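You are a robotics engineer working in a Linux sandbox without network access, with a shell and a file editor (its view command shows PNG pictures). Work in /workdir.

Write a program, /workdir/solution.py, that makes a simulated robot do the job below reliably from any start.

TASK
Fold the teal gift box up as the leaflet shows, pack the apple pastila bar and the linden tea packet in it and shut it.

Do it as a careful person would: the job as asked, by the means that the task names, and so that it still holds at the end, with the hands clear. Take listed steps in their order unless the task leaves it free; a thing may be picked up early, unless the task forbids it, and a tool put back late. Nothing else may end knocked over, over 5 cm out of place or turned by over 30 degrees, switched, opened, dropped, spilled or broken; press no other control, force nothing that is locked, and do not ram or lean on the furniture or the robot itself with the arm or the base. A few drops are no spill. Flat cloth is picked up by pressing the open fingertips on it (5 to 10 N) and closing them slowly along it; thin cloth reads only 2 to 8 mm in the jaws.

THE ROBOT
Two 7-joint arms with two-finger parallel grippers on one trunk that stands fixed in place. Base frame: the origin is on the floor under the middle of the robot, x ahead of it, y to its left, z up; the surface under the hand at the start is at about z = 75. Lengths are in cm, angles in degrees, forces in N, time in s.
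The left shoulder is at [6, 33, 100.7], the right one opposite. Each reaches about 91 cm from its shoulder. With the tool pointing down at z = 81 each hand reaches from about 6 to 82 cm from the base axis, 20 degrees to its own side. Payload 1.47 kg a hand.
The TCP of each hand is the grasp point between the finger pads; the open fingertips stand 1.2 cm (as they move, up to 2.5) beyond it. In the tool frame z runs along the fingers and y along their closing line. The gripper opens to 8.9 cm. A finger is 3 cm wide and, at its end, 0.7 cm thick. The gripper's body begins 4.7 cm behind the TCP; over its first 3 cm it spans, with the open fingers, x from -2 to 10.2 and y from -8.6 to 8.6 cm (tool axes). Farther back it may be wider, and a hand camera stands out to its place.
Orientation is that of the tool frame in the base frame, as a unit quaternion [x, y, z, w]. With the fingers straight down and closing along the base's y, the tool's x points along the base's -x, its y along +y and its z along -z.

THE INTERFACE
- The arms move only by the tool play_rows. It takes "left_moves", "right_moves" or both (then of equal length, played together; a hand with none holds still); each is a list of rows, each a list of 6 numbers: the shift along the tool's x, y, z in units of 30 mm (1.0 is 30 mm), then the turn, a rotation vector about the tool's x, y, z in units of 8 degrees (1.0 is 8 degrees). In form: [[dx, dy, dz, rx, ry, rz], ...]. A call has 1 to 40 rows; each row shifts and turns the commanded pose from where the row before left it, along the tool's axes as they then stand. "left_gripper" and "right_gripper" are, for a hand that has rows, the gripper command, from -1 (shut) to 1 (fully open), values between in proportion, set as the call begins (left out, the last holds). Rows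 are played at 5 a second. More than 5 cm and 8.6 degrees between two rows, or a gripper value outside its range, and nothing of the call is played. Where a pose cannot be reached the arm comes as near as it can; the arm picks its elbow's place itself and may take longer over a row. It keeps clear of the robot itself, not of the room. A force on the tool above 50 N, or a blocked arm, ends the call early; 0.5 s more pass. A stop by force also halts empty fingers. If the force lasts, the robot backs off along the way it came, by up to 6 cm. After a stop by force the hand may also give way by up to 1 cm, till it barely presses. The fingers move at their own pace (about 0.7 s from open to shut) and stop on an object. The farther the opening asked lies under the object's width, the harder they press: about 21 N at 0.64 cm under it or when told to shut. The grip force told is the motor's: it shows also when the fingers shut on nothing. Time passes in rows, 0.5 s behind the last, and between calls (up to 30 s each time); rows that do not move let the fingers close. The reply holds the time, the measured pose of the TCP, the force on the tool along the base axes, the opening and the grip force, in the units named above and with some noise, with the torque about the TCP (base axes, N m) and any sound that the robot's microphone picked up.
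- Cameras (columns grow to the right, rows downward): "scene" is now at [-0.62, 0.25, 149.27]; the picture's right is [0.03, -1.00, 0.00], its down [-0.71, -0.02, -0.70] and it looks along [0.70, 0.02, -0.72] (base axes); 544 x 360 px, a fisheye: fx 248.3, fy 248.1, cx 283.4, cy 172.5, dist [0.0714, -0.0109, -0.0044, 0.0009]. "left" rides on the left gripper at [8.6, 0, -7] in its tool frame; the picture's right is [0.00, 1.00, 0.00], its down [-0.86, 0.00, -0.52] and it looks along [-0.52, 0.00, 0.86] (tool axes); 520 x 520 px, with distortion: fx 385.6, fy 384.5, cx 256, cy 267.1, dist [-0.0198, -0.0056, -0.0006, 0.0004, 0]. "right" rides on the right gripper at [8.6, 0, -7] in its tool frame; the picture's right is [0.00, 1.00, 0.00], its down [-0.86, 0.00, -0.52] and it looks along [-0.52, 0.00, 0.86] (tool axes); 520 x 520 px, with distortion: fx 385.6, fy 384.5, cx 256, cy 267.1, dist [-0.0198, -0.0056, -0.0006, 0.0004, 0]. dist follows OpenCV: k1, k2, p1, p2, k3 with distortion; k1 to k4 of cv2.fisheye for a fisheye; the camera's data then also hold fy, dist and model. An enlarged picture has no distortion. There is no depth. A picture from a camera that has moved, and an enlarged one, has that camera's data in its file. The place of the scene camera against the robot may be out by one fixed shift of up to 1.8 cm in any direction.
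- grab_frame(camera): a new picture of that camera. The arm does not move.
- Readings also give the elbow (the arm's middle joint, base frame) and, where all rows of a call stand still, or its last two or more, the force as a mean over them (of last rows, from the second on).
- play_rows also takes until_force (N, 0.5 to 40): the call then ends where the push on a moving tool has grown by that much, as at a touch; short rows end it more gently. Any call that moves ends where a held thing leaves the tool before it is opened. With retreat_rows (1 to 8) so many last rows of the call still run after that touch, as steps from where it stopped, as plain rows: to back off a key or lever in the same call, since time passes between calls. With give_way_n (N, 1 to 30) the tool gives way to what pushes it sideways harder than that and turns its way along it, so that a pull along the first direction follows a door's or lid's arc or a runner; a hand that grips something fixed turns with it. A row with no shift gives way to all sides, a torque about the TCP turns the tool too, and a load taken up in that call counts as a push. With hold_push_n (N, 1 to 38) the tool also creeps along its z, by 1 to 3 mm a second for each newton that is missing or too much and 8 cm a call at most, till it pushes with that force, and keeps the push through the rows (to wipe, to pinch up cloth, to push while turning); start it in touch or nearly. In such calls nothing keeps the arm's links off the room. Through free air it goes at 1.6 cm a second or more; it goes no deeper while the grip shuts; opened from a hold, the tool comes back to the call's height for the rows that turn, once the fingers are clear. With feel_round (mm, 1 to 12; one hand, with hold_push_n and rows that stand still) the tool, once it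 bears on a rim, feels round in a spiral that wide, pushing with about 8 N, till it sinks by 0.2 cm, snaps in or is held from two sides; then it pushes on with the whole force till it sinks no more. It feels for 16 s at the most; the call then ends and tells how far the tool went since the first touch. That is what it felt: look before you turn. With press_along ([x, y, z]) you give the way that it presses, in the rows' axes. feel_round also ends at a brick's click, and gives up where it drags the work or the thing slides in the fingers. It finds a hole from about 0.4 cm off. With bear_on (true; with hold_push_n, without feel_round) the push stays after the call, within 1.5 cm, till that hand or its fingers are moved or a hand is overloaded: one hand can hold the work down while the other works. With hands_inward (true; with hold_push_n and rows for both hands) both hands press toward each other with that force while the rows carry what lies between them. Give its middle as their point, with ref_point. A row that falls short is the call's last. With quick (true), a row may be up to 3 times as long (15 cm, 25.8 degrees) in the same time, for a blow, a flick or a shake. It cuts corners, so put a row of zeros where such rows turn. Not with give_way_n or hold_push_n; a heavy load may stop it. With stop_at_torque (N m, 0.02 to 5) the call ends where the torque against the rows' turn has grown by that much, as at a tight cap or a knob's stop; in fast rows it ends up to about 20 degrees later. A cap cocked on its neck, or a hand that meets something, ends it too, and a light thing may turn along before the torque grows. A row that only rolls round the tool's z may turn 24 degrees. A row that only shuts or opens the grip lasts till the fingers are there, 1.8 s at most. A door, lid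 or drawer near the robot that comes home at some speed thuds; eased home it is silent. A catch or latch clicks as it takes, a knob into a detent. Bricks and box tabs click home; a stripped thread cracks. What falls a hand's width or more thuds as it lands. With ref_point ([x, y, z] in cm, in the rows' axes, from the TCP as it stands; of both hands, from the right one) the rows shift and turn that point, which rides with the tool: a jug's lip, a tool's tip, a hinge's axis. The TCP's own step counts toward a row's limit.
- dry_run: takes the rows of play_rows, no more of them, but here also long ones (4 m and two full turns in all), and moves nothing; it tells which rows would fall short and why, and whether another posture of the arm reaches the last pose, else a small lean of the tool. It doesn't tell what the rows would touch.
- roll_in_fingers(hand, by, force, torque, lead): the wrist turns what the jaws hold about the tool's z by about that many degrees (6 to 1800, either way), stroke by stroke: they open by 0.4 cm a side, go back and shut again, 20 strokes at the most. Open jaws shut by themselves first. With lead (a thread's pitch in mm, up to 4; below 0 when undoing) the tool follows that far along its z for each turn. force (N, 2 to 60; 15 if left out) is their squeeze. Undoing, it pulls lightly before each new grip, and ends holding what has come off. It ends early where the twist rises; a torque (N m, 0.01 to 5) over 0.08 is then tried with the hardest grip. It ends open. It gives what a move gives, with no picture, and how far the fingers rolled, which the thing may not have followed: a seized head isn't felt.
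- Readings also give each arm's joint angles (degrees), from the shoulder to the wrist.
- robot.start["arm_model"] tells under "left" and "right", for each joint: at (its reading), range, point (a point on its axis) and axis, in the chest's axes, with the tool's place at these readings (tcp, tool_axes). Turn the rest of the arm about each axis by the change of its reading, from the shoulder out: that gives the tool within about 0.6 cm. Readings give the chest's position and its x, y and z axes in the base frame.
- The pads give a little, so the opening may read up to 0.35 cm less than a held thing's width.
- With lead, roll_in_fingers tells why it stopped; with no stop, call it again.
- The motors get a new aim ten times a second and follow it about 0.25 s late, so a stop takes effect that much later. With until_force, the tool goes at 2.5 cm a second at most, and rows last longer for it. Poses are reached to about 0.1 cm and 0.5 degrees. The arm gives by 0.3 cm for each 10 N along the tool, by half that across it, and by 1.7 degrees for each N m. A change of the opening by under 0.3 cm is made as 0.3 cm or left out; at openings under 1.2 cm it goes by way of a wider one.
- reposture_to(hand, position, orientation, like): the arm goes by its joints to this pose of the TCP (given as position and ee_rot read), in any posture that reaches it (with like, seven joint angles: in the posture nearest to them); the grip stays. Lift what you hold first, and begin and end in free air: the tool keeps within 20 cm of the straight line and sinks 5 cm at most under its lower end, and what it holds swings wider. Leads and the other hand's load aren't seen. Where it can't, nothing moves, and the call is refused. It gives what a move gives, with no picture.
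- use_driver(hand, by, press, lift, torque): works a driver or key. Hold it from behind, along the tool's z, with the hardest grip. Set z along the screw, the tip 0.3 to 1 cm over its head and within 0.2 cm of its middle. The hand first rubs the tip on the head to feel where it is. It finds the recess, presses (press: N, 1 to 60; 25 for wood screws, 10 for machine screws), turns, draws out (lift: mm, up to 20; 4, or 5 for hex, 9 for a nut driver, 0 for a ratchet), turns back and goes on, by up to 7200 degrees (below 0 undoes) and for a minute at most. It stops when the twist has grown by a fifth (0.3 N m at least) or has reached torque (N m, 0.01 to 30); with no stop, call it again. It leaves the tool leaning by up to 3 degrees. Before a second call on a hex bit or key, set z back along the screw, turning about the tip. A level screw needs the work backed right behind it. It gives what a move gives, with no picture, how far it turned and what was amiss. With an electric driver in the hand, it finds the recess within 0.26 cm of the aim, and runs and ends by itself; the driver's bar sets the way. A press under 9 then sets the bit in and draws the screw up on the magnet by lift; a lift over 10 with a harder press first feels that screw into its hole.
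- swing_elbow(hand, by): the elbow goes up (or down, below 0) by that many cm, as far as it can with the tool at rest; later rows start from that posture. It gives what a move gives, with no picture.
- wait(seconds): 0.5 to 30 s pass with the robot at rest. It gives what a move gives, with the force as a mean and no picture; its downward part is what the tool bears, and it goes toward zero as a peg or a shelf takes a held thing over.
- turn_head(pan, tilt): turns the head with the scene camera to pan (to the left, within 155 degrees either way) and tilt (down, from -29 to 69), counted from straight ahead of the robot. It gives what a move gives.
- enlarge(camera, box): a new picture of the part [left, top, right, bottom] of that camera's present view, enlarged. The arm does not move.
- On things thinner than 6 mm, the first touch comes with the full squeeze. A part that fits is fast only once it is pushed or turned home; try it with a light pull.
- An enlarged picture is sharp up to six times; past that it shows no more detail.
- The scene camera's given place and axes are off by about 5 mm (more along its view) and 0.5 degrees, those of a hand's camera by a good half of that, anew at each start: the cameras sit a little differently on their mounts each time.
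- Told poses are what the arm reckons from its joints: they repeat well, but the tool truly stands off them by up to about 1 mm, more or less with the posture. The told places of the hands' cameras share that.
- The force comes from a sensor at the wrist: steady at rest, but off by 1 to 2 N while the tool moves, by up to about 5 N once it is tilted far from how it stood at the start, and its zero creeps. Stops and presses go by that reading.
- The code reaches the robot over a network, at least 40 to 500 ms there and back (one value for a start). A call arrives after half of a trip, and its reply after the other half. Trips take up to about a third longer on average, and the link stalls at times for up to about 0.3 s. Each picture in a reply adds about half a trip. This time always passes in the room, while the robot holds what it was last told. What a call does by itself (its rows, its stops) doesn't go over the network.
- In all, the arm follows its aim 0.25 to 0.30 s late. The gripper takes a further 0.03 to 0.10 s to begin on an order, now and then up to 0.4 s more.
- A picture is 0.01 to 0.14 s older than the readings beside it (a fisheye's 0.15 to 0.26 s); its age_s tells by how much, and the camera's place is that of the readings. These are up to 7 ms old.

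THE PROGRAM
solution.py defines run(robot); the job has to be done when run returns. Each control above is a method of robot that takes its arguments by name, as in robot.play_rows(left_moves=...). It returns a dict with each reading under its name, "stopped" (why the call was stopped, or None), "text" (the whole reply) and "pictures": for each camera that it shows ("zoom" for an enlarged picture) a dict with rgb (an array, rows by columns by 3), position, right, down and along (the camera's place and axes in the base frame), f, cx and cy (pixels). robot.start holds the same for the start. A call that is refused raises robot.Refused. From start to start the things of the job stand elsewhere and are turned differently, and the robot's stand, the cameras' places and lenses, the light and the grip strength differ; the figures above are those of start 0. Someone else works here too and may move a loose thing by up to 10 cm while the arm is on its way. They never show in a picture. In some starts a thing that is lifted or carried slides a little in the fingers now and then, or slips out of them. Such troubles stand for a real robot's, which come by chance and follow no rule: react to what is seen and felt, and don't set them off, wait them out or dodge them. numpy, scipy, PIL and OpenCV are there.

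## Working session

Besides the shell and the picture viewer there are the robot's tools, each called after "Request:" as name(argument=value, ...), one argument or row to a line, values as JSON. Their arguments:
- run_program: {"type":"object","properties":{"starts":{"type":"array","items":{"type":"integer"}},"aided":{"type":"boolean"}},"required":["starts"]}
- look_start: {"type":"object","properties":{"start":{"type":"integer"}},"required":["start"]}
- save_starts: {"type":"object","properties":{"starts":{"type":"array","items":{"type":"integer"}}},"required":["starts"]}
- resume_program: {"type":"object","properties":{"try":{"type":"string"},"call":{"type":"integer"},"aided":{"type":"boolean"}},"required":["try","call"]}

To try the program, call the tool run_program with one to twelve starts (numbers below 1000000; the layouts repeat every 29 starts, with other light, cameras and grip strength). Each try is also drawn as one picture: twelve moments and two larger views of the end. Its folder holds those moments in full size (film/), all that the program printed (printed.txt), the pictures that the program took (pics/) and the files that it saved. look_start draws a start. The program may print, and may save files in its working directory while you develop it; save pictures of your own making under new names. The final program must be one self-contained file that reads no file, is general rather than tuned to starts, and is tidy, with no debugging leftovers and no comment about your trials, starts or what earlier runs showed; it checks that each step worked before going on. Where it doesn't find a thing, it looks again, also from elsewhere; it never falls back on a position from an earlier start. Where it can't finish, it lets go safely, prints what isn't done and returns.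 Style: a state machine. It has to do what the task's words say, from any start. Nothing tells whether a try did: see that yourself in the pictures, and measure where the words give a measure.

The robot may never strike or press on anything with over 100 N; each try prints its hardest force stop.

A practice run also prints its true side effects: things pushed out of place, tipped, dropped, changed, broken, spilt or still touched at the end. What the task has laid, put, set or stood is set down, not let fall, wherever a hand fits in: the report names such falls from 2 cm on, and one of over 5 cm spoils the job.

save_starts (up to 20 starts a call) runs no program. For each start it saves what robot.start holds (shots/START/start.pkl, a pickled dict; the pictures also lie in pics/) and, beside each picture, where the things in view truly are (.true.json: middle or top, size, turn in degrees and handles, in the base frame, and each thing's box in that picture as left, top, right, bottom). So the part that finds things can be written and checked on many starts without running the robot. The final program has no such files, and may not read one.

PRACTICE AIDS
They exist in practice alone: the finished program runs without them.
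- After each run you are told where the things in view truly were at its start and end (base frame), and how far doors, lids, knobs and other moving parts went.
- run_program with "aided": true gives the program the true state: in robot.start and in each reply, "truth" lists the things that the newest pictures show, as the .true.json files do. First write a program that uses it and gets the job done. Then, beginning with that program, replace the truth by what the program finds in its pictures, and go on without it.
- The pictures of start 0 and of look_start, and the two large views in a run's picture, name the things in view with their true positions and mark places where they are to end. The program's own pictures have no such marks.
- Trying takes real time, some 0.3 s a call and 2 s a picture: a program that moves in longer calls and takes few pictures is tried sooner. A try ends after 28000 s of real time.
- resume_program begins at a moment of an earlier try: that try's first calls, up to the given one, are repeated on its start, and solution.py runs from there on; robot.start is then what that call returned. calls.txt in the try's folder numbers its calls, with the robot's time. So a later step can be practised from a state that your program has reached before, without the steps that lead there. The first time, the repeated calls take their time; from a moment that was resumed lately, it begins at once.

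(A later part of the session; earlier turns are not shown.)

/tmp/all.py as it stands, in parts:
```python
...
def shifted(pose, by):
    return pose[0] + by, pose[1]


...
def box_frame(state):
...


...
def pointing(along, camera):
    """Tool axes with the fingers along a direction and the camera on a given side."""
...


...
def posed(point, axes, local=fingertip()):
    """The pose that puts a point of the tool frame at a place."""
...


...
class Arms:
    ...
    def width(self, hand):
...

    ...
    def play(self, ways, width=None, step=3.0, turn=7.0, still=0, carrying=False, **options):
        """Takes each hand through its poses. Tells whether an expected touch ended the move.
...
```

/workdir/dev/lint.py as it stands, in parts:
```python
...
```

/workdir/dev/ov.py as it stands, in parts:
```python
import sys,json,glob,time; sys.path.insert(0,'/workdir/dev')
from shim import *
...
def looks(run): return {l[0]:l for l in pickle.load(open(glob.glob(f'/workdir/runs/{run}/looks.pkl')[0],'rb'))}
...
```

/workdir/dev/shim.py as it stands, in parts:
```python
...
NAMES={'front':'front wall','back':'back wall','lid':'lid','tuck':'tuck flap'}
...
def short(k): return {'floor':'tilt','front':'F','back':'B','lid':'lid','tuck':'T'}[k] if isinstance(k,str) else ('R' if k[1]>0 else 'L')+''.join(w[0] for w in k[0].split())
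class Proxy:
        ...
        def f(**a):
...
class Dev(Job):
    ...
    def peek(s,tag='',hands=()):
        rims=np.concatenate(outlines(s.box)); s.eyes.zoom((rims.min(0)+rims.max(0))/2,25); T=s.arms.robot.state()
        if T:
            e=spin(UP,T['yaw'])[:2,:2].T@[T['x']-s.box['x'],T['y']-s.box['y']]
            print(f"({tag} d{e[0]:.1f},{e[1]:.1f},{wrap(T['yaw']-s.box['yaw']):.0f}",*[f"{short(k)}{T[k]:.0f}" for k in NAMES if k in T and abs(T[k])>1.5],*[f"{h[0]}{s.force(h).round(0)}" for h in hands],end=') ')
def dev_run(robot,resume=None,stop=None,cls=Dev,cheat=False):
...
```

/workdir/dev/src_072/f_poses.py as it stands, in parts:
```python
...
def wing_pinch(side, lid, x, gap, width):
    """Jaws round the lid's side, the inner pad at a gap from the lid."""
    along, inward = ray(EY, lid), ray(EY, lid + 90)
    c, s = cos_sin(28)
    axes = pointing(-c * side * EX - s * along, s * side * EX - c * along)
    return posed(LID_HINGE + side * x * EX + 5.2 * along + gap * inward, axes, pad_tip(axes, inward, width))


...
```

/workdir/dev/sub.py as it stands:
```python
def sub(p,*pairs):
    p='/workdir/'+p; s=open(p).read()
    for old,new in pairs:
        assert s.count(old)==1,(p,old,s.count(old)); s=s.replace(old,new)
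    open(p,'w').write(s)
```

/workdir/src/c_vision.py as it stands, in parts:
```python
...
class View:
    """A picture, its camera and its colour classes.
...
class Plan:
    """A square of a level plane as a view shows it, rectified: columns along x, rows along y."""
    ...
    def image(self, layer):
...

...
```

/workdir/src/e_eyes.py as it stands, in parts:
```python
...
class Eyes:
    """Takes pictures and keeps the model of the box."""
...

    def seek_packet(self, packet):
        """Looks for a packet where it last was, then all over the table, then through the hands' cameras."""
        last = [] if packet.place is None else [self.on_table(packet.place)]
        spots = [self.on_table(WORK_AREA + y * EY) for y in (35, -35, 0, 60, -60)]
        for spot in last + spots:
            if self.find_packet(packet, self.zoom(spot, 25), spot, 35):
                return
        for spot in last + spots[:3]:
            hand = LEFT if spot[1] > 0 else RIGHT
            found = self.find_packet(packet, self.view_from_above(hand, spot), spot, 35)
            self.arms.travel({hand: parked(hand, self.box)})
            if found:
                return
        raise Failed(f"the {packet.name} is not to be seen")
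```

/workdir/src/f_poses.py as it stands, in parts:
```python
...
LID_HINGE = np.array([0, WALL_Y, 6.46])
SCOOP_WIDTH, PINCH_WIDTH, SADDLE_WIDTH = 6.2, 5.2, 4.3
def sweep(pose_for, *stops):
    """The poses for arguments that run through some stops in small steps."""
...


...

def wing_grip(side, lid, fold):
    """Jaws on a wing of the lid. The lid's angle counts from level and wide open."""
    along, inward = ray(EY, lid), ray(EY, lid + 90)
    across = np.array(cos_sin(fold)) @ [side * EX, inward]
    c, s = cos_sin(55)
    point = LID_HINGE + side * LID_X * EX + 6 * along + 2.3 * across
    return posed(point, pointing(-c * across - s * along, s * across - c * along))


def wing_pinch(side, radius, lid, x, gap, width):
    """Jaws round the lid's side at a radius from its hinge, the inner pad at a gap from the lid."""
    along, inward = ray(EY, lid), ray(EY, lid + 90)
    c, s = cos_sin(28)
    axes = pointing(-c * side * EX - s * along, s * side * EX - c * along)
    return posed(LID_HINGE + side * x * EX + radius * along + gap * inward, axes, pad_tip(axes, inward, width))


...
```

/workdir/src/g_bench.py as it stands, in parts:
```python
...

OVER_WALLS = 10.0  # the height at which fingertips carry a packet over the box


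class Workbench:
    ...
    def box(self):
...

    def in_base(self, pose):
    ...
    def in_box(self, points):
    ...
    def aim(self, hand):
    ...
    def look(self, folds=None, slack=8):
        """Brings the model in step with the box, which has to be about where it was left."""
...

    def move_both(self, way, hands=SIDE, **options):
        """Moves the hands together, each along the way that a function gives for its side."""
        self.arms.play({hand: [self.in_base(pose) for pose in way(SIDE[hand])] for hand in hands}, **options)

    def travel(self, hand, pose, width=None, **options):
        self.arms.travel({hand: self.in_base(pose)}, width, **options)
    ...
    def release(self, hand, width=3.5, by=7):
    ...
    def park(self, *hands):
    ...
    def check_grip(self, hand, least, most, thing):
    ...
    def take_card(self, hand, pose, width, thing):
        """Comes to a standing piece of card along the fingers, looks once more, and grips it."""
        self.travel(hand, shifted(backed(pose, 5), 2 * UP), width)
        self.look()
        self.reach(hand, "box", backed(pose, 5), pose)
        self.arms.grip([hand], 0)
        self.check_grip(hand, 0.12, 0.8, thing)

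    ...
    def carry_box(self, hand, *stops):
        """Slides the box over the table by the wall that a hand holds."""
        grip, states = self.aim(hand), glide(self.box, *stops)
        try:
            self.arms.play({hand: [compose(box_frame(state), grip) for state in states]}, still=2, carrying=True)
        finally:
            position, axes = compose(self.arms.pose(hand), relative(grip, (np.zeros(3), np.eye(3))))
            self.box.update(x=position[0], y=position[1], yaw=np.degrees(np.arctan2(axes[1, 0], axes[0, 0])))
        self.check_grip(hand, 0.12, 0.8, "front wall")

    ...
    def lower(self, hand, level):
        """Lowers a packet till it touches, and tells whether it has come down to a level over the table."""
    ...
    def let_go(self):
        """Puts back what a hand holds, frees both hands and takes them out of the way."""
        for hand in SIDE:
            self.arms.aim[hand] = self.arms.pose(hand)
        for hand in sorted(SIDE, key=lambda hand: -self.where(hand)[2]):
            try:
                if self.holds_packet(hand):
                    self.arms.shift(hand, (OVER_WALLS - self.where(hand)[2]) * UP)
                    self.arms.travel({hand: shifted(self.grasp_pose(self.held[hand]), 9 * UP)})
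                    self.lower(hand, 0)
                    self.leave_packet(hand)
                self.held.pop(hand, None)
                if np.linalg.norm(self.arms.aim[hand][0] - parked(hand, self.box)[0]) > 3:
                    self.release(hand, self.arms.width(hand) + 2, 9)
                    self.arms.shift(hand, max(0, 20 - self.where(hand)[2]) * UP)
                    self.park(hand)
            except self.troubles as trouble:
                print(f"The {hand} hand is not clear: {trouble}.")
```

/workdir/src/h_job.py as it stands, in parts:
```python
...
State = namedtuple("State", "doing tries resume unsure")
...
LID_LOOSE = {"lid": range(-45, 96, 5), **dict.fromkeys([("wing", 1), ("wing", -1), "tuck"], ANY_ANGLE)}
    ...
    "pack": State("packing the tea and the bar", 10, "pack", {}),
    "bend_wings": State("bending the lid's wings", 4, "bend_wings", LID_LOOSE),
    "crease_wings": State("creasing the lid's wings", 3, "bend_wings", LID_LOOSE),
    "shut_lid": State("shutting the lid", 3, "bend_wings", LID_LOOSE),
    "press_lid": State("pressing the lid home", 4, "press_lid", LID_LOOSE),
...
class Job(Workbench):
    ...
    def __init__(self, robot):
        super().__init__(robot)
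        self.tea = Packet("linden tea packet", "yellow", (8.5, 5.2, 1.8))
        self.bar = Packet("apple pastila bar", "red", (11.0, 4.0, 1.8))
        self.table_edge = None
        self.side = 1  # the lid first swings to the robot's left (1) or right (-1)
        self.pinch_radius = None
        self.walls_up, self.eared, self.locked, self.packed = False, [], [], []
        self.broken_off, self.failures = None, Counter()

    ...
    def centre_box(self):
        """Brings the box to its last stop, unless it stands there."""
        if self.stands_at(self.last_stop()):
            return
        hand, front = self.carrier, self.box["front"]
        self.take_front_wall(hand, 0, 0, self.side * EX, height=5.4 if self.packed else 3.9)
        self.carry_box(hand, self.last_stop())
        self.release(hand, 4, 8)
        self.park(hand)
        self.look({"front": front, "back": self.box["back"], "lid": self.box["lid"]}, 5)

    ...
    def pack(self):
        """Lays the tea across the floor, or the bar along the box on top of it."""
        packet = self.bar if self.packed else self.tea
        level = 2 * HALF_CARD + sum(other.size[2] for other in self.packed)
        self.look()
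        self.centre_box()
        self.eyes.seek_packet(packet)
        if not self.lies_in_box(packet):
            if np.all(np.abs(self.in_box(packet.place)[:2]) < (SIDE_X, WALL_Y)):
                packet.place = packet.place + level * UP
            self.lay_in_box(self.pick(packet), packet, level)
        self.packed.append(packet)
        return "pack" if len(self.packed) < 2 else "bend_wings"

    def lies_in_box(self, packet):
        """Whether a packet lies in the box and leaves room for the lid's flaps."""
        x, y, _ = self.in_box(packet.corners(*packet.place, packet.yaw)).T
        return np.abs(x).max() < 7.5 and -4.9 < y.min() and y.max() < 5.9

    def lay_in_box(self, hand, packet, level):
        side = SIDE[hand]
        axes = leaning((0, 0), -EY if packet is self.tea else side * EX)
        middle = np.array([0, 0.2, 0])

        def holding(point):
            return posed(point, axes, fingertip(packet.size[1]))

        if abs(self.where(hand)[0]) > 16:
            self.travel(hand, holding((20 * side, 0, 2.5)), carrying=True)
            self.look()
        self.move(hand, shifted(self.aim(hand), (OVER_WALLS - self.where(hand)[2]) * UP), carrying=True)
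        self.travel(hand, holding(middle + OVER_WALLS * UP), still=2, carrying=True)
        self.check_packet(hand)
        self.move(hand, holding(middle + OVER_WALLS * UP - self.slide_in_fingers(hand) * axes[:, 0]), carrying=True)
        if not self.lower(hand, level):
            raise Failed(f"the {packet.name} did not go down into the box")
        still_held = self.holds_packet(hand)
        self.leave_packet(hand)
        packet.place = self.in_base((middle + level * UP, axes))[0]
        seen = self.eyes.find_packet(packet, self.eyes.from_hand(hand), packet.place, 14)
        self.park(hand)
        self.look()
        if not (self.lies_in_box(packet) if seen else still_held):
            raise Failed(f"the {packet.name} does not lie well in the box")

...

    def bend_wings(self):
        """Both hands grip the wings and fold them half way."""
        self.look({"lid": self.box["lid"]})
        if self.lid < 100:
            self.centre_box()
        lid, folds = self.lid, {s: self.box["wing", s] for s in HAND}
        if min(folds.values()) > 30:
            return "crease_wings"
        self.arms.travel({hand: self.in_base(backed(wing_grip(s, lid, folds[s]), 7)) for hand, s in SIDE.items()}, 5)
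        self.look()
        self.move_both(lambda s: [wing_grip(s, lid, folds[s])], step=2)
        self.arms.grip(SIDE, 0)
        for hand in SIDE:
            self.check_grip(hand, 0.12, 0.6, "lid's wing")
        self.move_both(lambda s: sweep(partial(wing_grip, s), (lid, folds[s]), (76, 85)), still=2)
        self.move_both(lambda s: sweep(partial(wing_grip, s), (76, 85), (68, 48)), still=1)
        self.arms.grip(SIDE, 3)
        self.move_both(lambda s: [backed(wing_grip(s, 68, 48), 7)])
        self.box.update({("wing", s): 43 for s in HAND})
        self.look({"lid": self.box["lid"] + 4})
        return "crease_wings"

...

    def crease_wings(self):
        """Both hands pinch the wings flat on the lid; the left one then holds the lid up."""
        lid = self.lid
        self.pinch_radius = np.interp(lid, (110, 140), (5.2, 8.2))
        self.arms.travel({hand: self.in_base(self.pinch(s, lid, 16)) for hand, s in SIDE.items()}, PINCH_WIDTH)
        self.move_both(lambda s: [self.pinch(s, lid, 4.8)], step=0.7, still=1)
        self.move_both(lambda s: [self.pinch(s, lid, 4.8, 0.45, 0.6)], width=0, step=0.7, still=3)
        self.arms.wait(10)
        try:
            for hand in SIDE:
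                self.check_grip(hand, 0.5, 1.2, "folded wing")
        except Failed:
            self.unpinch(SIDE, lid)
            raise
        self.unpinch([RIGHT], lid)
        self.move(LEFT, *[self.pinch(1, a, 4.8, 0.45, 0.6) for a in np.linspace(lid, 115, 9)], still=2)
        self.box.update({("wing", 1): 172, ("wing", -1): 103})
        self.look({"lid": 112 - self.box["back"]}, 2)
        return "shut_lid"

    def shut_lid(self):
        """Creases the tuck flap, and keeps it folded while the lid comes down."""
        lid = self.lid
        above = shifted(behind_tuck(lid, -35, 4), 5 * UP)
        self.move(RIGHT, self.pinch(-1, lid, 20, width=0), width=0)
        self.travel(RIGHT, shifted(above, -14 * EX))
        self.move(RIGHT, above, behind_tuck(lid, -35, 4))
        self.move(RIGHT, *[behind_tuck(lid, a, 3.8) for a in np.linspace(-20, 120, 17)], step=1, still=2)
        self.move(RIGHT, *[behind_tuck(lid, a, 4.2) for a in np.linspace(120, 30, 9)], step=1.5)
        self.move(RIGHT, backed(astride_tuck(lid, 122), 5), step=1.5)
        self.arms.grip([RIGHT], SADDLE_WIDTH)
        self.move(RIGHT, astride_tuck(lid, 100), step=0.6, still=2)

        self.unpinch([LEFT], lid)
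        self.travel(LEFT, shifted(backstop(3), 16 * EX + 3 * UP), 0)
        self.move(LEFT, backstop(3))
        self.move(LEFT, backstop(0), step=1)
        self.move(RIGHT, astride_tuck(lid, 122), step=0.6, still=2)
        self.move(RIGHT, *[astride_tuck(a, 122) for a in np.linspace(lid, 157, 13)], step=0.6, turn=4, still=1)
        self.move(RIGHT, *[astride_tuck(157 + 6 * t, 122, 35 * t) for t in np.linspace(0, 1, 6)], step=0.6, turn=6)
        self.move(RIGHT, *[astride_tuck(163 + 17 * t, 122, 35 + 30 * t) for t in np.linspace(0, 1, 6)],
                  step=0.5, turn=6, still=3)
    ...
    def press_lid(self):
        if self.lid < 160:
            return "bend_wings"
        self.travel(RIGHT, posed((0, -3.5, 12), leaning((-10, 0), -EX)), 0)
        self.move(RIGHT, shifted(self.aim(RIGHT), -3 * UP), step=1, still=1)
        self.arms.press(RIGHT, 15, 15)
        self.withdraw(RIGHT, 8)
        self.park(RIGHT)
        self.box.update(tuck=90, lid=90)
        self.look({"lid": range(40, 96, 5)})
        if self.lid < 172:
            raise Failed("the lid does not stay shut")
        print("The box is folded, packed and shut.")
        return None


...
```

View /workdir/pics/m.png

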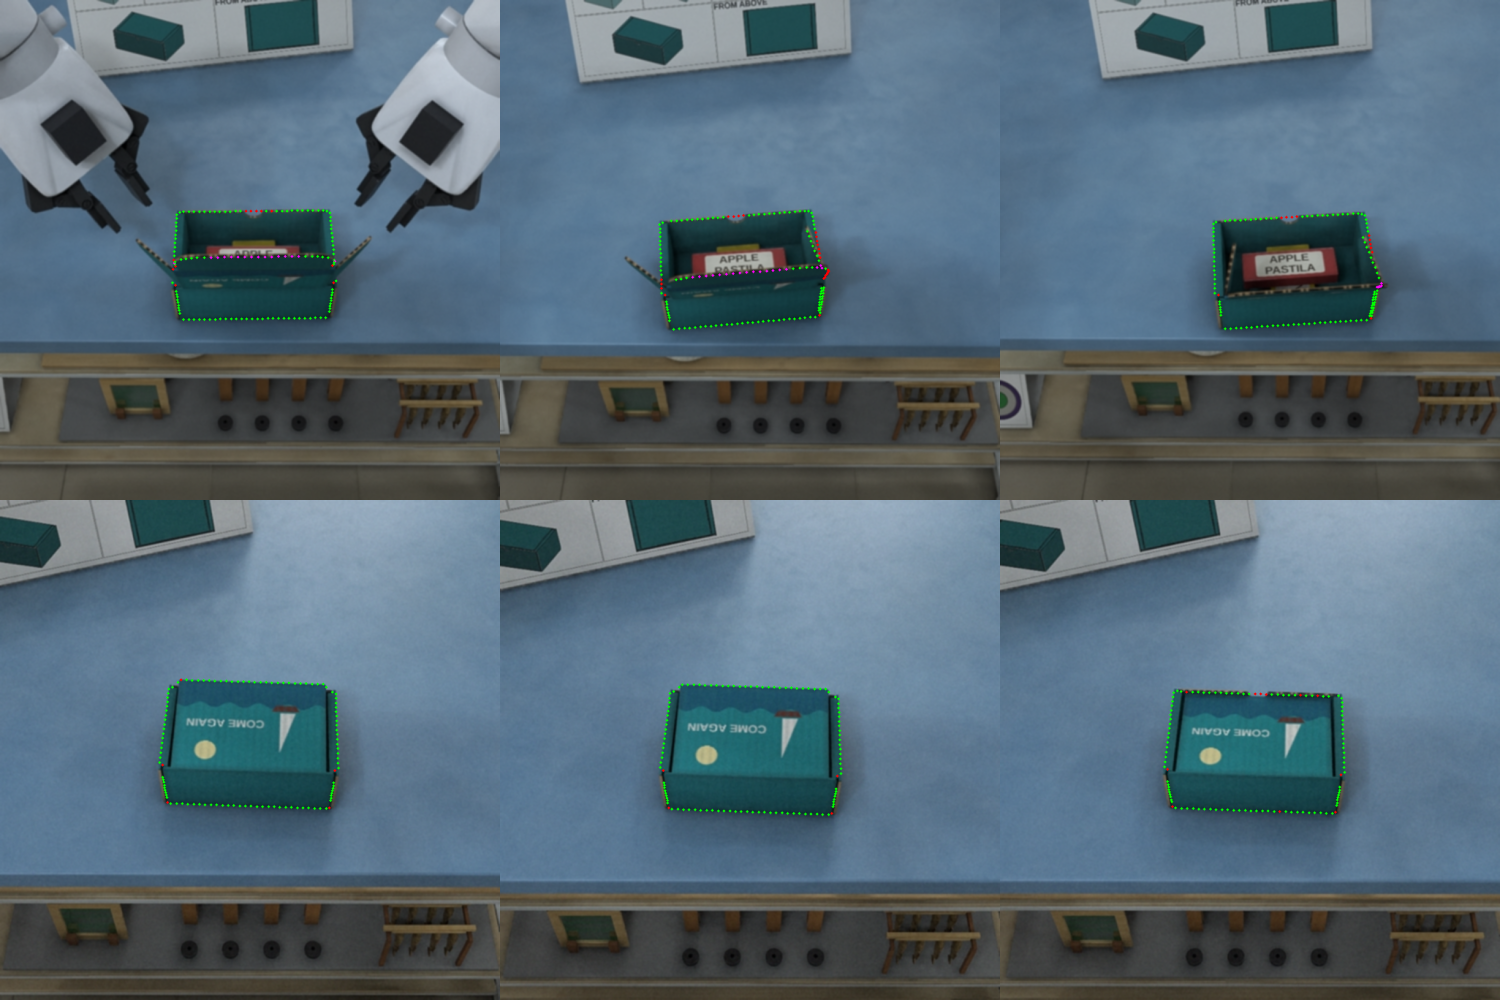

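```bash
cd /workdir; cat > dev/barx.py <<'E'
import sys; sys.path.insert(0,'/workdir/dev')
from ov import *
def span(view,box,level):
    origin,axes=box_frame(box)
    plan=Plan(view,box,origin+level*UP,10,0.05)
    m=cv2.morphologyEx(np.uint8(plan.image(view.colours['red'])>.5),cv2.MORPH_OPEN,np.ones((5,5)))>0
    p=(plan.points[m]-origin)@axes
    p=p[(np.abs(p[:,0])<8)&(np.abs(p[:,1])<4)]
    if len(p)<50: return None
    return np.percentile(p[:,0],[.5,99.5]),np.percentile(p[:,1],[.5,99.5]),len(p)*.0025
for s in (19,6,7,8,9,10,11,12,13,14,16,18):
    run=f'082_start{s}'; L=looks(run); n=int(glob.glob(f'/workdir/runs/{run}/job_*bend_wings.pkl')[0].split('job_')[1][:3]) if 0 else min(int(f.split('job_')[1][:3]) for f in glob.glob(f'/workdir/runs/{run}/job_*bend_wings.pkl'))
    txt=open(f'/workdir/runs/{run}/printed.txt').read(); t=re.findall(r'red at (\[[^\]]*\]) true (\[[^\]]*\]) \d+ True',txt)[-1]
    l=L[n]; r=span(View(l[1]),l[4],3.9)
    print(s,t,r and (r[0].mean().round(2),np.ptp(r[0]).round(2),r[1].round(1),round(r[2],1)))
E
python dev/barx.py
```

```text
19 ('[-0.2 -0.1  2.1]', '[-0.4  0.1  3. ]') (np.float64(-0.42), np.float64(10.88), array([-1.8,  0.1]), 5.6)
6 ('[-0.6  0.2  2.1]', '[-0.6  0.4  3.1]') (np.float64(-0.65), np.float64(10.9), array([-1.5,  2. ]), 10.2)
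7 ('[0.1 0.5 2.1]', '[0.3 0.3 3.1]') (np.float64(0.34), np.float64(10.95), array([-1.7,  2.7]), 20.9)
8 ('[0.1 0.3 2.1]', '[0.1 0.2 2.9]') (np.float64(0.11), np.float64(10.94), array([-1.7,  1.7]), 10.3)
9 ('[0.  0.3 2.1]', '[-0.1  0.3  2.9]') (np.float64(0.01), np.float64(10.98), array([-1.4,  2.6]), 17.2)
10 ('[-0.4 -0.1  2.1]', '[-0.4 -0.   2.8]') (np.float64(-0.41), np.float64(10.91), array([-1.8,  1.3]), 8.5)
11 ('[0.1 0.1 2.1]', '[-0.   0.1  3. ]') (np.float64(0.05), np.float64(10.95), array([-1.7,  1.9]), 13.1)
12 ('[0.1 0.1 2.1]', '[0.  0.  2.9]') (np.float64(0.06), np.float64(10.85), array([-1.7,  0.8]), 6.9)
13 ('[0.1 0.1 2.1]', '[-0.5  0.1  3. ]') (np.float64(-0.58), np.float64(10.85), array([-1.8,  1.3]), 9.7)
14 ('[0.1 0.  2.1]', '[0.1 0.  3. ]') (np.float64(0.21), np.float64(10.83), array([-1.7,  2.5]), 18.3)
16 ('[0.1 0.4 2.1]', '[0.1 0.4 3. ]') (np.float64(0.01), np.float64(10.84), array([-1.5,  2.1]), 11.1)
18 ('[0.2 0.  2.1]', '[0.4 0.1 3. ]') (np.float64(0.41), np.float64(10.84), array([-1.6,  0. ]), 4.1)
```

```bash
cd /workdir; cp -r src dev/src_082; python - <<'E'
import sys; sys.path.insert(0,'dev')
from sub import sub
sub('src/g_bench.py',
('''    def move_both(self, way, hands=SIDE, **options):
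        """Moves the hands together, each along the way that a function gives for its side."""
        self.arms.play({hand: [self.in_base(pose) for pose in way(SIDE[hand])] for hand in hands}, **options)

''',''),
('''                    self.release(hand, self.arms.width(hand) + 2, 9)
''','''                    width = self.arms.width(hand)
                    self.release(hand, max(width + 2, 7) if width > THINNEST else 0, 9)
'''),
('''OVER_WALLS = 10.0  # the height at which fingertips carry a packet over the box
''','''OVER_WALLS = 10.0  # the height at which fingertips carry a packet over the box
THINNEST = 0.12  # jaws that are open by less hold nothing
'''),
("self.check_grip(hand, 0.12, 0.8, thing)","self.check_grip(hand, THINNEST, 0.8, thing)"),
('self.check_grip(hand, 0.12, 0.8, "front wall")','self.check_grip(hand, THINNEST, 0.8, "front wall")'))
sub('src/f_poses.py',
('''def wing_grip(side, lid, fold):
    """Jaws on a wing of the lid. The lid's angle counts from level and wide open."""
''','''def on_lid_corner(lid):
    """The left hand's jaws on a far corner of the lid. The lid's angle counts from level and wide open."""
    along = ray(EY, lid)
    return posed(LID_HINGE + 4.9 * EX + 9.3 * along, pointing(-EX - along, EX - along))


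def wing_grip(side, lid, fold):
    """Jaws on a wing of the lid."""
'''))
sub('src/e_eyes.py',
('''    def seek_packet(self, packet):''','''    def off_middle(self, packet, view, level):
        """How far along the box from its middle a view shows the top of a packet that lies that way, or None."""
        origin, axes = box_frame(self.box)
        plan = Plan(view, self.box, origin + (level + packet.size[2]) * UP, 10, 0.05)
        patch = cv2.morphologyEx(np.uint8(plan.image(view.colours[packet.colour]) > 0.5), cv2.MORPH_OPEN, np.ones((5, 5)))
        x, y, _ = ((plan.points[patch > 0] - origin) @ axes).T
        x = x[(np.abs(x) < SIDE_X) & (np.abs(y) < WALL_Y)]
        ends = np.percentile(x, [0.5, 99.5]) if len(x) else np.zeros(2)
        return ends.mean() if abs(np.ptp(ends) - packet.size[0]) < 0.5 else None

    def seek_packet(self, packet):'''))
s=open('src/h_job.py').read()
a=s.index('    def bend_wings(self):'); b=s.index('    def shut_lid(self):')
s=s[:a]+'''    def crease_wings(self):
        """The hands take turns to hold the lid and to crease a wing; the left one then holds the lid up."""
        self.look({"lid": self.box["lid"]})
        self.centre_box()
        lid = self.lid
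        self.take_card(LEFT, on_lid_corner(lid), 4, "lid")
        self.crease_wing(-1, lid)
        self.release(LEFT, 4, 8)
        self.crease_wing(1, lid)
        self.unpinch(-1, lid)
        self.move(LEFT, *sweep(partial(wing_pinch, 1), (lid, 4.8, 0.45, 0.6), (115, 4.8, 0.45, 0.6)), still=2)
        self.look({"lid": 112 - self.box["back"]}, 2)
        return "shut_lid"

    def crease_wing(self, side, lid):
        """Grips a wing and bends it up, then pushes it over and pinches it flat on the lid."""
        hand, fold = HAND[side], self.box["wing", side]
        grip, pinch = partial(wing_grip, side, lid), partial(wing_pinch, side, lid)
        if fold < 50:
            self.take_card(hand, grip(fold), 5, "lid's wing")
            self.move(hand, *sweep(grip, fold, 100), still=2)
            self.move(hand, *sweep(grip, 100, 58), still=1)
            self.release(hand, 3, 7)
        self.travel(hand, shifted(pinch(17), 6 * ray(EY, lid)), PINCH_WIDTH)
        self.move(hand, pinch(14, 2.5), step=2)
        self.move(hand, pinch(10, 2.5), pinch(7.5), pinch(4.8), step=0.7, still=1)
        self.move(hand, pinch(4.8, 0.45, 0.6), width=0, step=0.7, still=3)
        self.check_grip(hand, 0.5, 1.2, "folded wing")
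        self.box["wing", side] = 172

    def unpinch(self, side, lid):
        self.move(HAND[side], wing_pinch(side, lid, 5.2), width=PINCH_WIDTH, step=0.7, still=2)
        self.move(HAND[side], wing_pinch(side, lid, 20), step=1.5)
        self.box["wing", side] = 103

'''+s[b:]
open('src/h_job.py','w').write(s)
sub('src/f_poses.py',
('''def wing_pinch(side, radius, lid, x, gap, width):
    """Jaws round the lid's side at a radius from its hinge, the inner pad at a gap from the lid."""''',
'''def wing_pinch(side, lid, x, gap=3.1, width=PINCH_WIDTH):
    """Jaws round the lid's side, the inner pad at a gap from the lid."""'''),
("side * x * EX + radius * along","side * x * EX + 5.2 * along"))
sub('src/h_job.py',
('''    "bend_wings": State("bending the lid's wings", 4, "bend_wings", LID_LOOSE),
    "crease_wings": State("creasing the lid's wings", 3, "bend_wings", LID_LOOSE),
    "shut_lid": State("shutting the lid", 3, "bend_wings", LID_LOOSE),''',
'''    "crease_wings": State("creasing the lid's wings", 4, "crease_wings", LID_LOOSE),
    "shut_lid": State("shutting the lid", 3, "crease_wings", LID_LOOSE),'''),
("        self.pinch_radius = None\n",""),
('self.check_grip(hand, 0.12, 0.8, "front wall")','self.check_grip(hand, THINNEST, 0.8, "front wall")'),
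('return "pack" if len(self.packed) < 2 else "bend_wings"','return "pack" if len(self.packed) < 2 else "crease_wings"'),
("self.pinch(-1, lid, 20, width=0)","wing_pinch(-1, lid, 20, width=0)"),
("self.unpinch([LEFT], lid)","self.unpinch(1, lid)"),
('            return "bend_wings"\n        self.travel(RIGHT','            return "crease_wings"\n        self.travel(RIGHT'),
('''        self.look({"front": front, "back": self.box["back"], "lid": self.box["lid"]}, 5)''',
'''        loose = {} if self.locked else {"front": front, "back": self.box["back"]}
        self.look({**loose, "lid": self.box["lid"]}, 5)'''),
('''        return np.abs(x).max() < 7.5 and''','''        return np.abs(x).max() < 6.25 and'''),
('''        if not self.lower(hand, level):
''','''        if packet is self.bar:
            error = self.eyes.off_middle(packet, self.look(), OVER_WALLS - 0.55) or 0
            self.move(hand, shifted(self.aim(hand), -error * EX), carrying=True)
        if not self.lower(hand, level):
'''),
('''        self.park(hand)
        self.look()
        if not (self.lies_in_box''','''        self.park(hand)
        error = self.eyes.off_middle(packet, self.look(), level)
        if error is not None:
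            packet.place += (error - self.in_box(packet.place)[0]) * box_frame(self.box)[1][:, 0]
        if not (self.lies_in_box'''))
E
python dev/lint.py; cat > solution.py <<'E'
import sys; sys.path.insert(0,'/workdir/dev')
from shim import *
class D(Dev):
    def move(s,hand,*way,**o):
        r=super().move(hand,*way,**o)
        if len(s.packed)==2 and s.box['tuck']<50 and s.lid<100: s.peek(hand[0],(LEFT,RIGHT)); print()
        return r
_om=Eyes.off_middle
def om(s,*a): r=_om(s,*a); print('off',r,end=' '); return r
Eyes.off_middle=om
def run(robot):
    dev_run(robot,resume='082_start8/job_243*',cls=D)
E
python - <<'E'
s=open('/workdir/dev/shim.py').read()
s=s.replace("""*[f"{short(k)}{T[k]:.0f}" for k in NAMES if k in T and abs(T[k])>1.5]""","""*[f"{short(k)}{T[k]:.0f}" for k in [*NAMES] if k in T and abs(T[k])>1.5 and (len(s.locked)<2 or k in('lid','tuck',('wing',1),('wing',-1)))],f"t{T['tilt']}"*(T['tilt']>0)""")
open('/workdir/dev/shim.py','w').write(s)
E
```

```text
undefined set() set()
unused {'_'}
long [753] 1642
```

Request:
resume_program(
  try="runs/082_start8",
  call=243,
  aided=true,
)

```text
start 8: the program ran to its end; ended at 676 s after 101 calls; force stops 0; side effects: none; picture: runs/083_start8/film.png
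truly, at the start (base frame, cm): teal gift box middle [56.5, 3.2, 75.1], turned -69.0 degrees; apple pastila bar middle [63.7, 36.5, 75.9], turned -100.0 degrees; teal gift box inside top [56.9, 3.4, 75.3], turned -69.0 degrees; linden tea packet middle [60.3, -27.6, 75.9], turned -97.0 degrees; teal gift box left inner wall middle [49.9, 20.9, 75.1], turned to 0.0 degrees (shut 90.0, open 0.0); teal gift box left front ear middle [44.9, 10.5, 75.1], turned to -0.0 degrees (shut 90.0, open 0.0); teal gift box left wall top middle [51.1, 17.7, 75.1], turned to 0.0 degrees (shut 90.0, open 0.0); teal gift box left outer wall middle [52.3, 14.5, 75.1], turned to -0.0 degrees (shut 90.0, open 0.0); teal gift box left back ear middle [60.6, 16.4, 75.1], turned to 0.0 degrees (shut 90.0, open 0.0); teal gift box front wall middle [48.6, 0.2, 75.1], turned to 0.0 degrees (shut 90.0, open 0.0); teal gift box back wall middle [64.6, 6.2, 75.1], turned to -0.0 degrees (shut 90.0, open 0.0); teal gift box left lid wing middle [68.9, 18.5, 75.1], turned to 0.0 degrees (shut 90.0, open 0.0); teal gift box right front ear middle [52.5, -9.9, 75.1], turned to -0.0 degrees (shut 90.0, open 0.0); teal gift box lid middle [72.4, 9.2, 75.1], turned to -0.0 degrees (shut 90.0, open 0.0); teal gift box right outer wall middle [60.7, -8.0, 75.1], turned to -0.0 degrees (shut 90.0, open 0.0); teal gift box right back ear middle [68.2, -4.0, 75.1], turned to 0.0 degrees (shut 90.0, open 0.0)
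truly, at the end (base frame, cm): teal gift box middle [50.9, -0.1, 75.1], turned 91.0 degrees; apple pastila bar middle [50.9, -0.1, 78.0], turned -91.0 degrees; teal gift box inside top [50.5, -0.1, 75.3], turned 91.0 degrees; linden tea packet middle [50.8, -0.1, 76.2], turned -179.0 degrees; scrap tray middle [58.5, 74.5, 76.4], turned -90.0 degrees
truly, parts that move: teal gift box left inner wall turns from 90 (shut) to 0 (open) degrees: 0 at the start, 0 to 109.8 on the way, 90.1 at the end; teal gift box left front ear turns from 90 (shut) to 0 (open) degrees: -0 at the start, -27.9 to 156.8 on the way, 89.5 at the end; teal gift box left wall top turns from 90 (shut) to 0 (open) degrees: 0 at the start, 0 to 98.8 on the way, 89.3 at the end; teal gift box left outer wall turns from 90 (shut) to 0 (open) degrees: -0 at the start, -0.6 to 90.5 on the way, 89.6 at the end; teal gift box left back ear turns from 90 (shut) to 0 (open) degrees: 0 at the start, -12.1 to 156.4 on the way, 89.5 at the end; teal gift box front wall turns from 90 (shut) to 0 (open) degrees: 0 at the start, 0 to 148.6 on the way, 89.2 at the end; teal gift box back wall turns from 90 (shut) to 0 (open) degrees: -0 at the start, -0.1 to 140.7 on the way, 91.2 at the end; teal gift box left lid wing turns from 90 (shut) to 0 (open) degrees: 0 at the start, 0 to 172 on the way, 103.3 at the end

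#243 pack F89 B89 L-29: red at [ 36.3 -15.    0. ] true [ 36.3 -14.8   0.8] 0 False slide 0.12 [-0.08 -0.01  2.18] 0 off -0.14431759540830713 off 0.004397169737915707 red at [0.  0.2 2.1] true [0.  0.2 2.9] 0 True 
#265 crease_wings F89 B89 L-29: (l d0.0,0.2,-0 lid-29  l[ 0.  0. -0.] r[-0. -0.  0.]) 
(r d0.1,0.2,0 lid-30  l[ 1.  1. -0.] r[ 1. -0.  1.]) 
(r d0.0,0.2,-0 lid-30 Lw100 t1 l[-0.  1. -0.] r[ 1. -1. -1.]) 
(r d-0.1,0.2,-0 lid-31 Lw58 t1 l[-0.  1. -0.] r[ 1. -1. -1.]) 
(r d0.0,0.2,-0 lid-30 Lw51 t1 l[ 1.  0. -0.] r[2. 0. 1.]) 
(r d0.1,0.3,0 lid-30 Lw139 t1 l[ 2.  1. -0.] r[ 1. -0.  1.]) 
(r d-0.1,0.2,-1 lid-31 Lw172 t1 l[-1.  2. -0.] r[ 4. -1.  1.]) 
w0.79 (l d-0.0,0.2,-0 lid-30 Lw172 t1 l[ 1.  0. -0.] r[2. 0. 0.]) 
(l d-0.0,0.1,-1 lid-31 Rw99 Lw172 t1 l[ 3.  2. -1.] r[ 0. -2.  1.]) 
(l d0.1,0.2,-1 lid-31 Rw57 Lw172 t1 l[ 3.  2. -2.] r[-1. -1.  2.]) 
(l d0.1,0.3,0 lid-31 Rw50 Lw172 t1 l[ 1.  1. -0.] r[2. 1. 1.]) 
(l d0.1,0.3,0 lid-31 Rw138 Lw172 t1 l[2. 0. 0.] r[1. 1. 1.]) 
(l d0.3,0.3,-0 lid-32 Rw172 Lw172 t1 l[-1.  1.  0.] r[ 3. -0.  2.]) 
w0.85 (r d0.4,0.3,-1 lid-32 Rw172 Lw134 t1 l[ 1.  1. -0.] r[1. 0. 1.]) 
(r d0.3,0.3,-1 lid-32 Rw172 Lw104 t1 l[1. 1. 0.] r[2. 0. 1.]) 
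(l d0.2,0.1,-2 lid20 Rw172 Lw103 t1 l[1. 1. 0.] r[2. 0. 1.]) 
<316 a0.92 lid26/20 e0.00,-0.33,0.4> 
#316 shut_lid F89 B89 L26: [333 stop: left tool] 
#338 press_lid F89 B89 L89: The box is folded, packed and shut.
real 615s
```

```bash
cd /workdir; ls runs | tail -5; python dev/lint.py; cat src/?_*.py | sed -n 753p; sed -n '/-------- packing/,$p' src/h_job.py
```

```text
082_start6
082_start7
082_start8
082_start9
083_start8
undefined set() set()
unused {'_'}
long [753] 1642
        patch = cv2.morphologyEx(np.uint8(plan.image(view.colours[packet.colour]) > 0.5), cv2.MORPH_OPEN, np.ones((5, 5)))
    # -------- packing

    def pack(self):
        """Lays the tea across the floor, or the bar along the box on top of it."""
        packet = self.bar if self.packed else self.tea
        level = 2 * HALF_CARD + sum(other.size[2] for other in self.packed)
        self.look()
        self.centre_box()
        self.eyes.seek_packet(packet)
        if not self.lies_in_box(packet):
            if np.all(np.abs(self.in_box(packet.place)[:2]) < (SIDE_X, WALL_Y)):
                packet.place = packet.place + level * UP
            self.lay_in_box(self.pick(packet), packet, level)
        self.packed.append(packet)
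        return "pack" if len(self.packed) < 2 else "crease_wings"

    def lies_in_box(self, packet):
        """Whether a packet lies in the box and leaves room for the lid's flaps."""
        x, y, _ = self.in_box(packet.corners(*packet.place, packet.yaw)).T
        return np.abs(x).max() < 6.25 and -4.9 < y.min() and y.max() < 5.9

    def lay_in_box(self, hand, packet, level):
        side = SIDE[hand]
        axes = leaning((0, 0), -EY if packet is self.tea else side * EX)
        middle = np.array([0, 0.2, 0])

        def holding(point):
            return posed(point, axes, fingertip(packet.size[1]))

        if abs(self.where(hand)[0]) > 16:
            self.travel(hand, holding((20 * side, 0, 2.5)), carrying=True)
            self.look()
        self.move(hand, shifted(self.aim(hand), (OVER_WALLS - self.where(hand)[2]) * UP), carrying=True)
        self.travel(hand, holding(middle + OVER_WALLS * UP), still=2, carrying=True)
        self.check_packet(hand)
        self.move(hand, holding(middle + OVER_WALLS * UP - self.slide_in_fingers(hand) * axes[:, 0]), carrying=True)
        if packet is self.bar:
            error = self.eyes.off_middle(packet, self.look(), OVER_WALLS - 0.55) or 0
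            self.move(hand, shifted(self.aim(hand), -error * EX), carrying=True)
        if not self.lower(hand, level):
            raise Failed(f"the {packet.name} did not go down into the box")
        still_held = self.holds_packet(hand)
        self.leave_packet(hand)
        packet.place = self.in_base((middle + level * UP, axes))[0]
        seen = self.eyes.find_packet(packet, self.eyes.from_hand(hand), packet.place, 14)
        self.park(hand)
        error = self.eyes.off_middle(packet, self.look(), level)
        if error is not None:
            packet.place += (error - self.in_box(packet.place)[0]) * box_frame(self.box)[1][:, 0]
        if not (self.lies_in_box(packet) if seen else still_held):
            raise Failed(f"the {packet.name} does not lie well in the box")

    def slide_in_fingers(self, hand):
        """How far the middle of a packet lies from the fingers that hold it, toward the hand's camera."""
        packet, (position, axes) = self.held[hand], self.arms.pose(hand)
        centre = position + axes @ fingertip(packet.size[1]) - 0.55 * UP
        found = match_packet(self.eyes.from_hand(hand), self.box, packet, centre, 10)
        return 0 if found is None else (found[:2] - centre[:2]) @ axes[:2, 0]

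    # -------- the lid

    @property
    def lid(self):
        """The lid's angle, counted from level and wide open."""
        return self.box["back"] + self.box["lid"]

    def crease_wings(self):
        """The hands take turns to hold the lid and to crease a wing; the left one then holds the lid up."""
        self.look({"lid": self.box["lid"]})
        self.centre_box()
        lid = self.lid
        self.take_card(LEFT, on_lid_corner(lid), 4, "lid")
        self.crease_wing(-1, lid)
        self.release(LEFT, 4, 8)
        self.crease_wing(1, lid)
        self.unpinch(-1, lid)
        self.move(LEFT, *sweep(partial(wing_pinch, 1), (lid, 4.8, 0.45, 0.6), (115, 4.8, 0.45, 0.6)), still=2)
        self.look({"lid": 112 - self.box["back"]}, 2)
        return "shut_lid"

    def crease_wing(self, side, lid):
        """Grips a wing and bends it up, then pushes it over and pinches it flat on the lid."""
        hand, fold = HAND[side], self.box["wing", side]
        grip, pinch = partial(wing_grip, side, lid), partial(wing_pinch, side, lid)
        if fold < 50:
            self.take_card(hand, grip(fold), 5, "lid's wing")
            self.move(hand, *sweep(grip, fold, 100), still=2)
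            self.move(hand, *sweep(grip, 100, 58), still=1)
            self.release(hand, 3, 7)
        self.travel(hand, shifted(pinch(17), 6 * ray(EY, lid)), PINCH_WIDTH)
        self.move(hand, pinch(14, 2.5), step=2)
        self.move(hand, pinch(10, 2.5), pinch(7.5), pinch(4.8), step=0.7, still=1)
        self.move(hand, pinch(4.8, 0.45, 0.6), width=0, step=0.7, still=3)
        self.check_grip(hand, 0.5, 1.2, "folded wing")
        self.box["wing", side] = 172

    def unpinch(self, side, lid):
        self.move(HAND[side], wing_pinch(side, lid, 5.2), width=PINCH_WIDTH, step=0.7, still=2)
        self.move(HAND[side], wing_pinch(side, lid, 20), step=1.5)
        self.box["wing", side] = 103

    def shut_lid(self):
        """Creases the tuck flap, and keeps it folded while the lid comes down."""
        lid = self.lid
        above = shifted(behind_tuck(lid, -35, 4), 5 * UP)
        self.move(RIGHT, wing_pinch(-1, lid, 20, width=0), width=0)
        self.travel(RIGHT, shifted(above, -14 * EX))
        self.move(RIGHT, above, behind_tuck(lid, -35, 4))
        self.move(RIGHT, *[behind_tuck(lid, a, 3.8) for a in np.linspace(-20, 120, 17)], step=1, still=2)
        self.move(RIGHT, *[behind_tuck(lid, a, 4.2) for a in np.linspace(120, 30, 9)], step=1.5)
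        self.move(RIGHT, backed(astride_tuck(lid, 122), 5), step=1.5)
        self.arms.grip([RIGHT], SADDLE_WIDTH)
        self.move(RIGHT, astride_tuck(lid, 100), step=0.6, still=2)

        self.unpinch(1, lid)
        self.travel(LEFT, shifted(backstop(3), 16 * EX + 3 * UP), 0)
        self.move(LEFT, backstop(3))
        self.move(LEFT, backstop(0), step=1)
        self.move(RIGHT, astride_tuck(lid, 122), step=0.6, still=2)
        self.move(RIGHT, *[astride_tuck(a, 122) for a in np.linspace(lid, 157, 13)], step=0.6, turn=4, still=1)
        self.move(RIGHT, *[astride_tuck(157 + 6 * t, 122, 35 * t) for t in np.linspace(0, 1, 6)], step=0.6, turn=6)
        self.move(RIGHT, *[astride_tuck(163 + 17 * t, 122, 35 + 30 * t) for t in np.linspace(0, 1, 6)],
                  step=0.5, turn=6, still=3)
        self.arms.shift(RIGHT, 4 * UP)
        self.move(LEFT, backstop(3), shifted(backstop(3), 16 * EX + 6 * UP))
        self.park(LEFT, RIGHT)
        self.box.update({("wing", 1): 95, ("wing", -1): 95, "tuck": 80, "lid": 85})
        self.look({"lid": range(40, 96, 5)})
        if self.lid < 160:
            raise Failed("the lid's flaps did not go into the box")
        return "press_lid"

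    def press_lid(self):
        if self.lid < 160:
            return "crease_wings"
        self.travel(RIGHT, posed((0, -3.5, 12), leaning((-10, 0), -EX)), 0)
        self.move(RIGHT, shifted(self.aim(RIGHT), -3 * UP), step=1, still=1)
        self.arms.press(RIGHT, 15, 15)
        self.withdraw(RIGHT, 8)
        self.park(RIGHT)
        self.box.update(tuck=90, lid=90)
        self.look({"lid": range(40, 96, 5)})
        if self.lid < 172:
            raise Failed("the lid does not stay shut")
        print("The box is folded, packed and shut.")
        return None


def run(robot):
    Job(robot).run()
```

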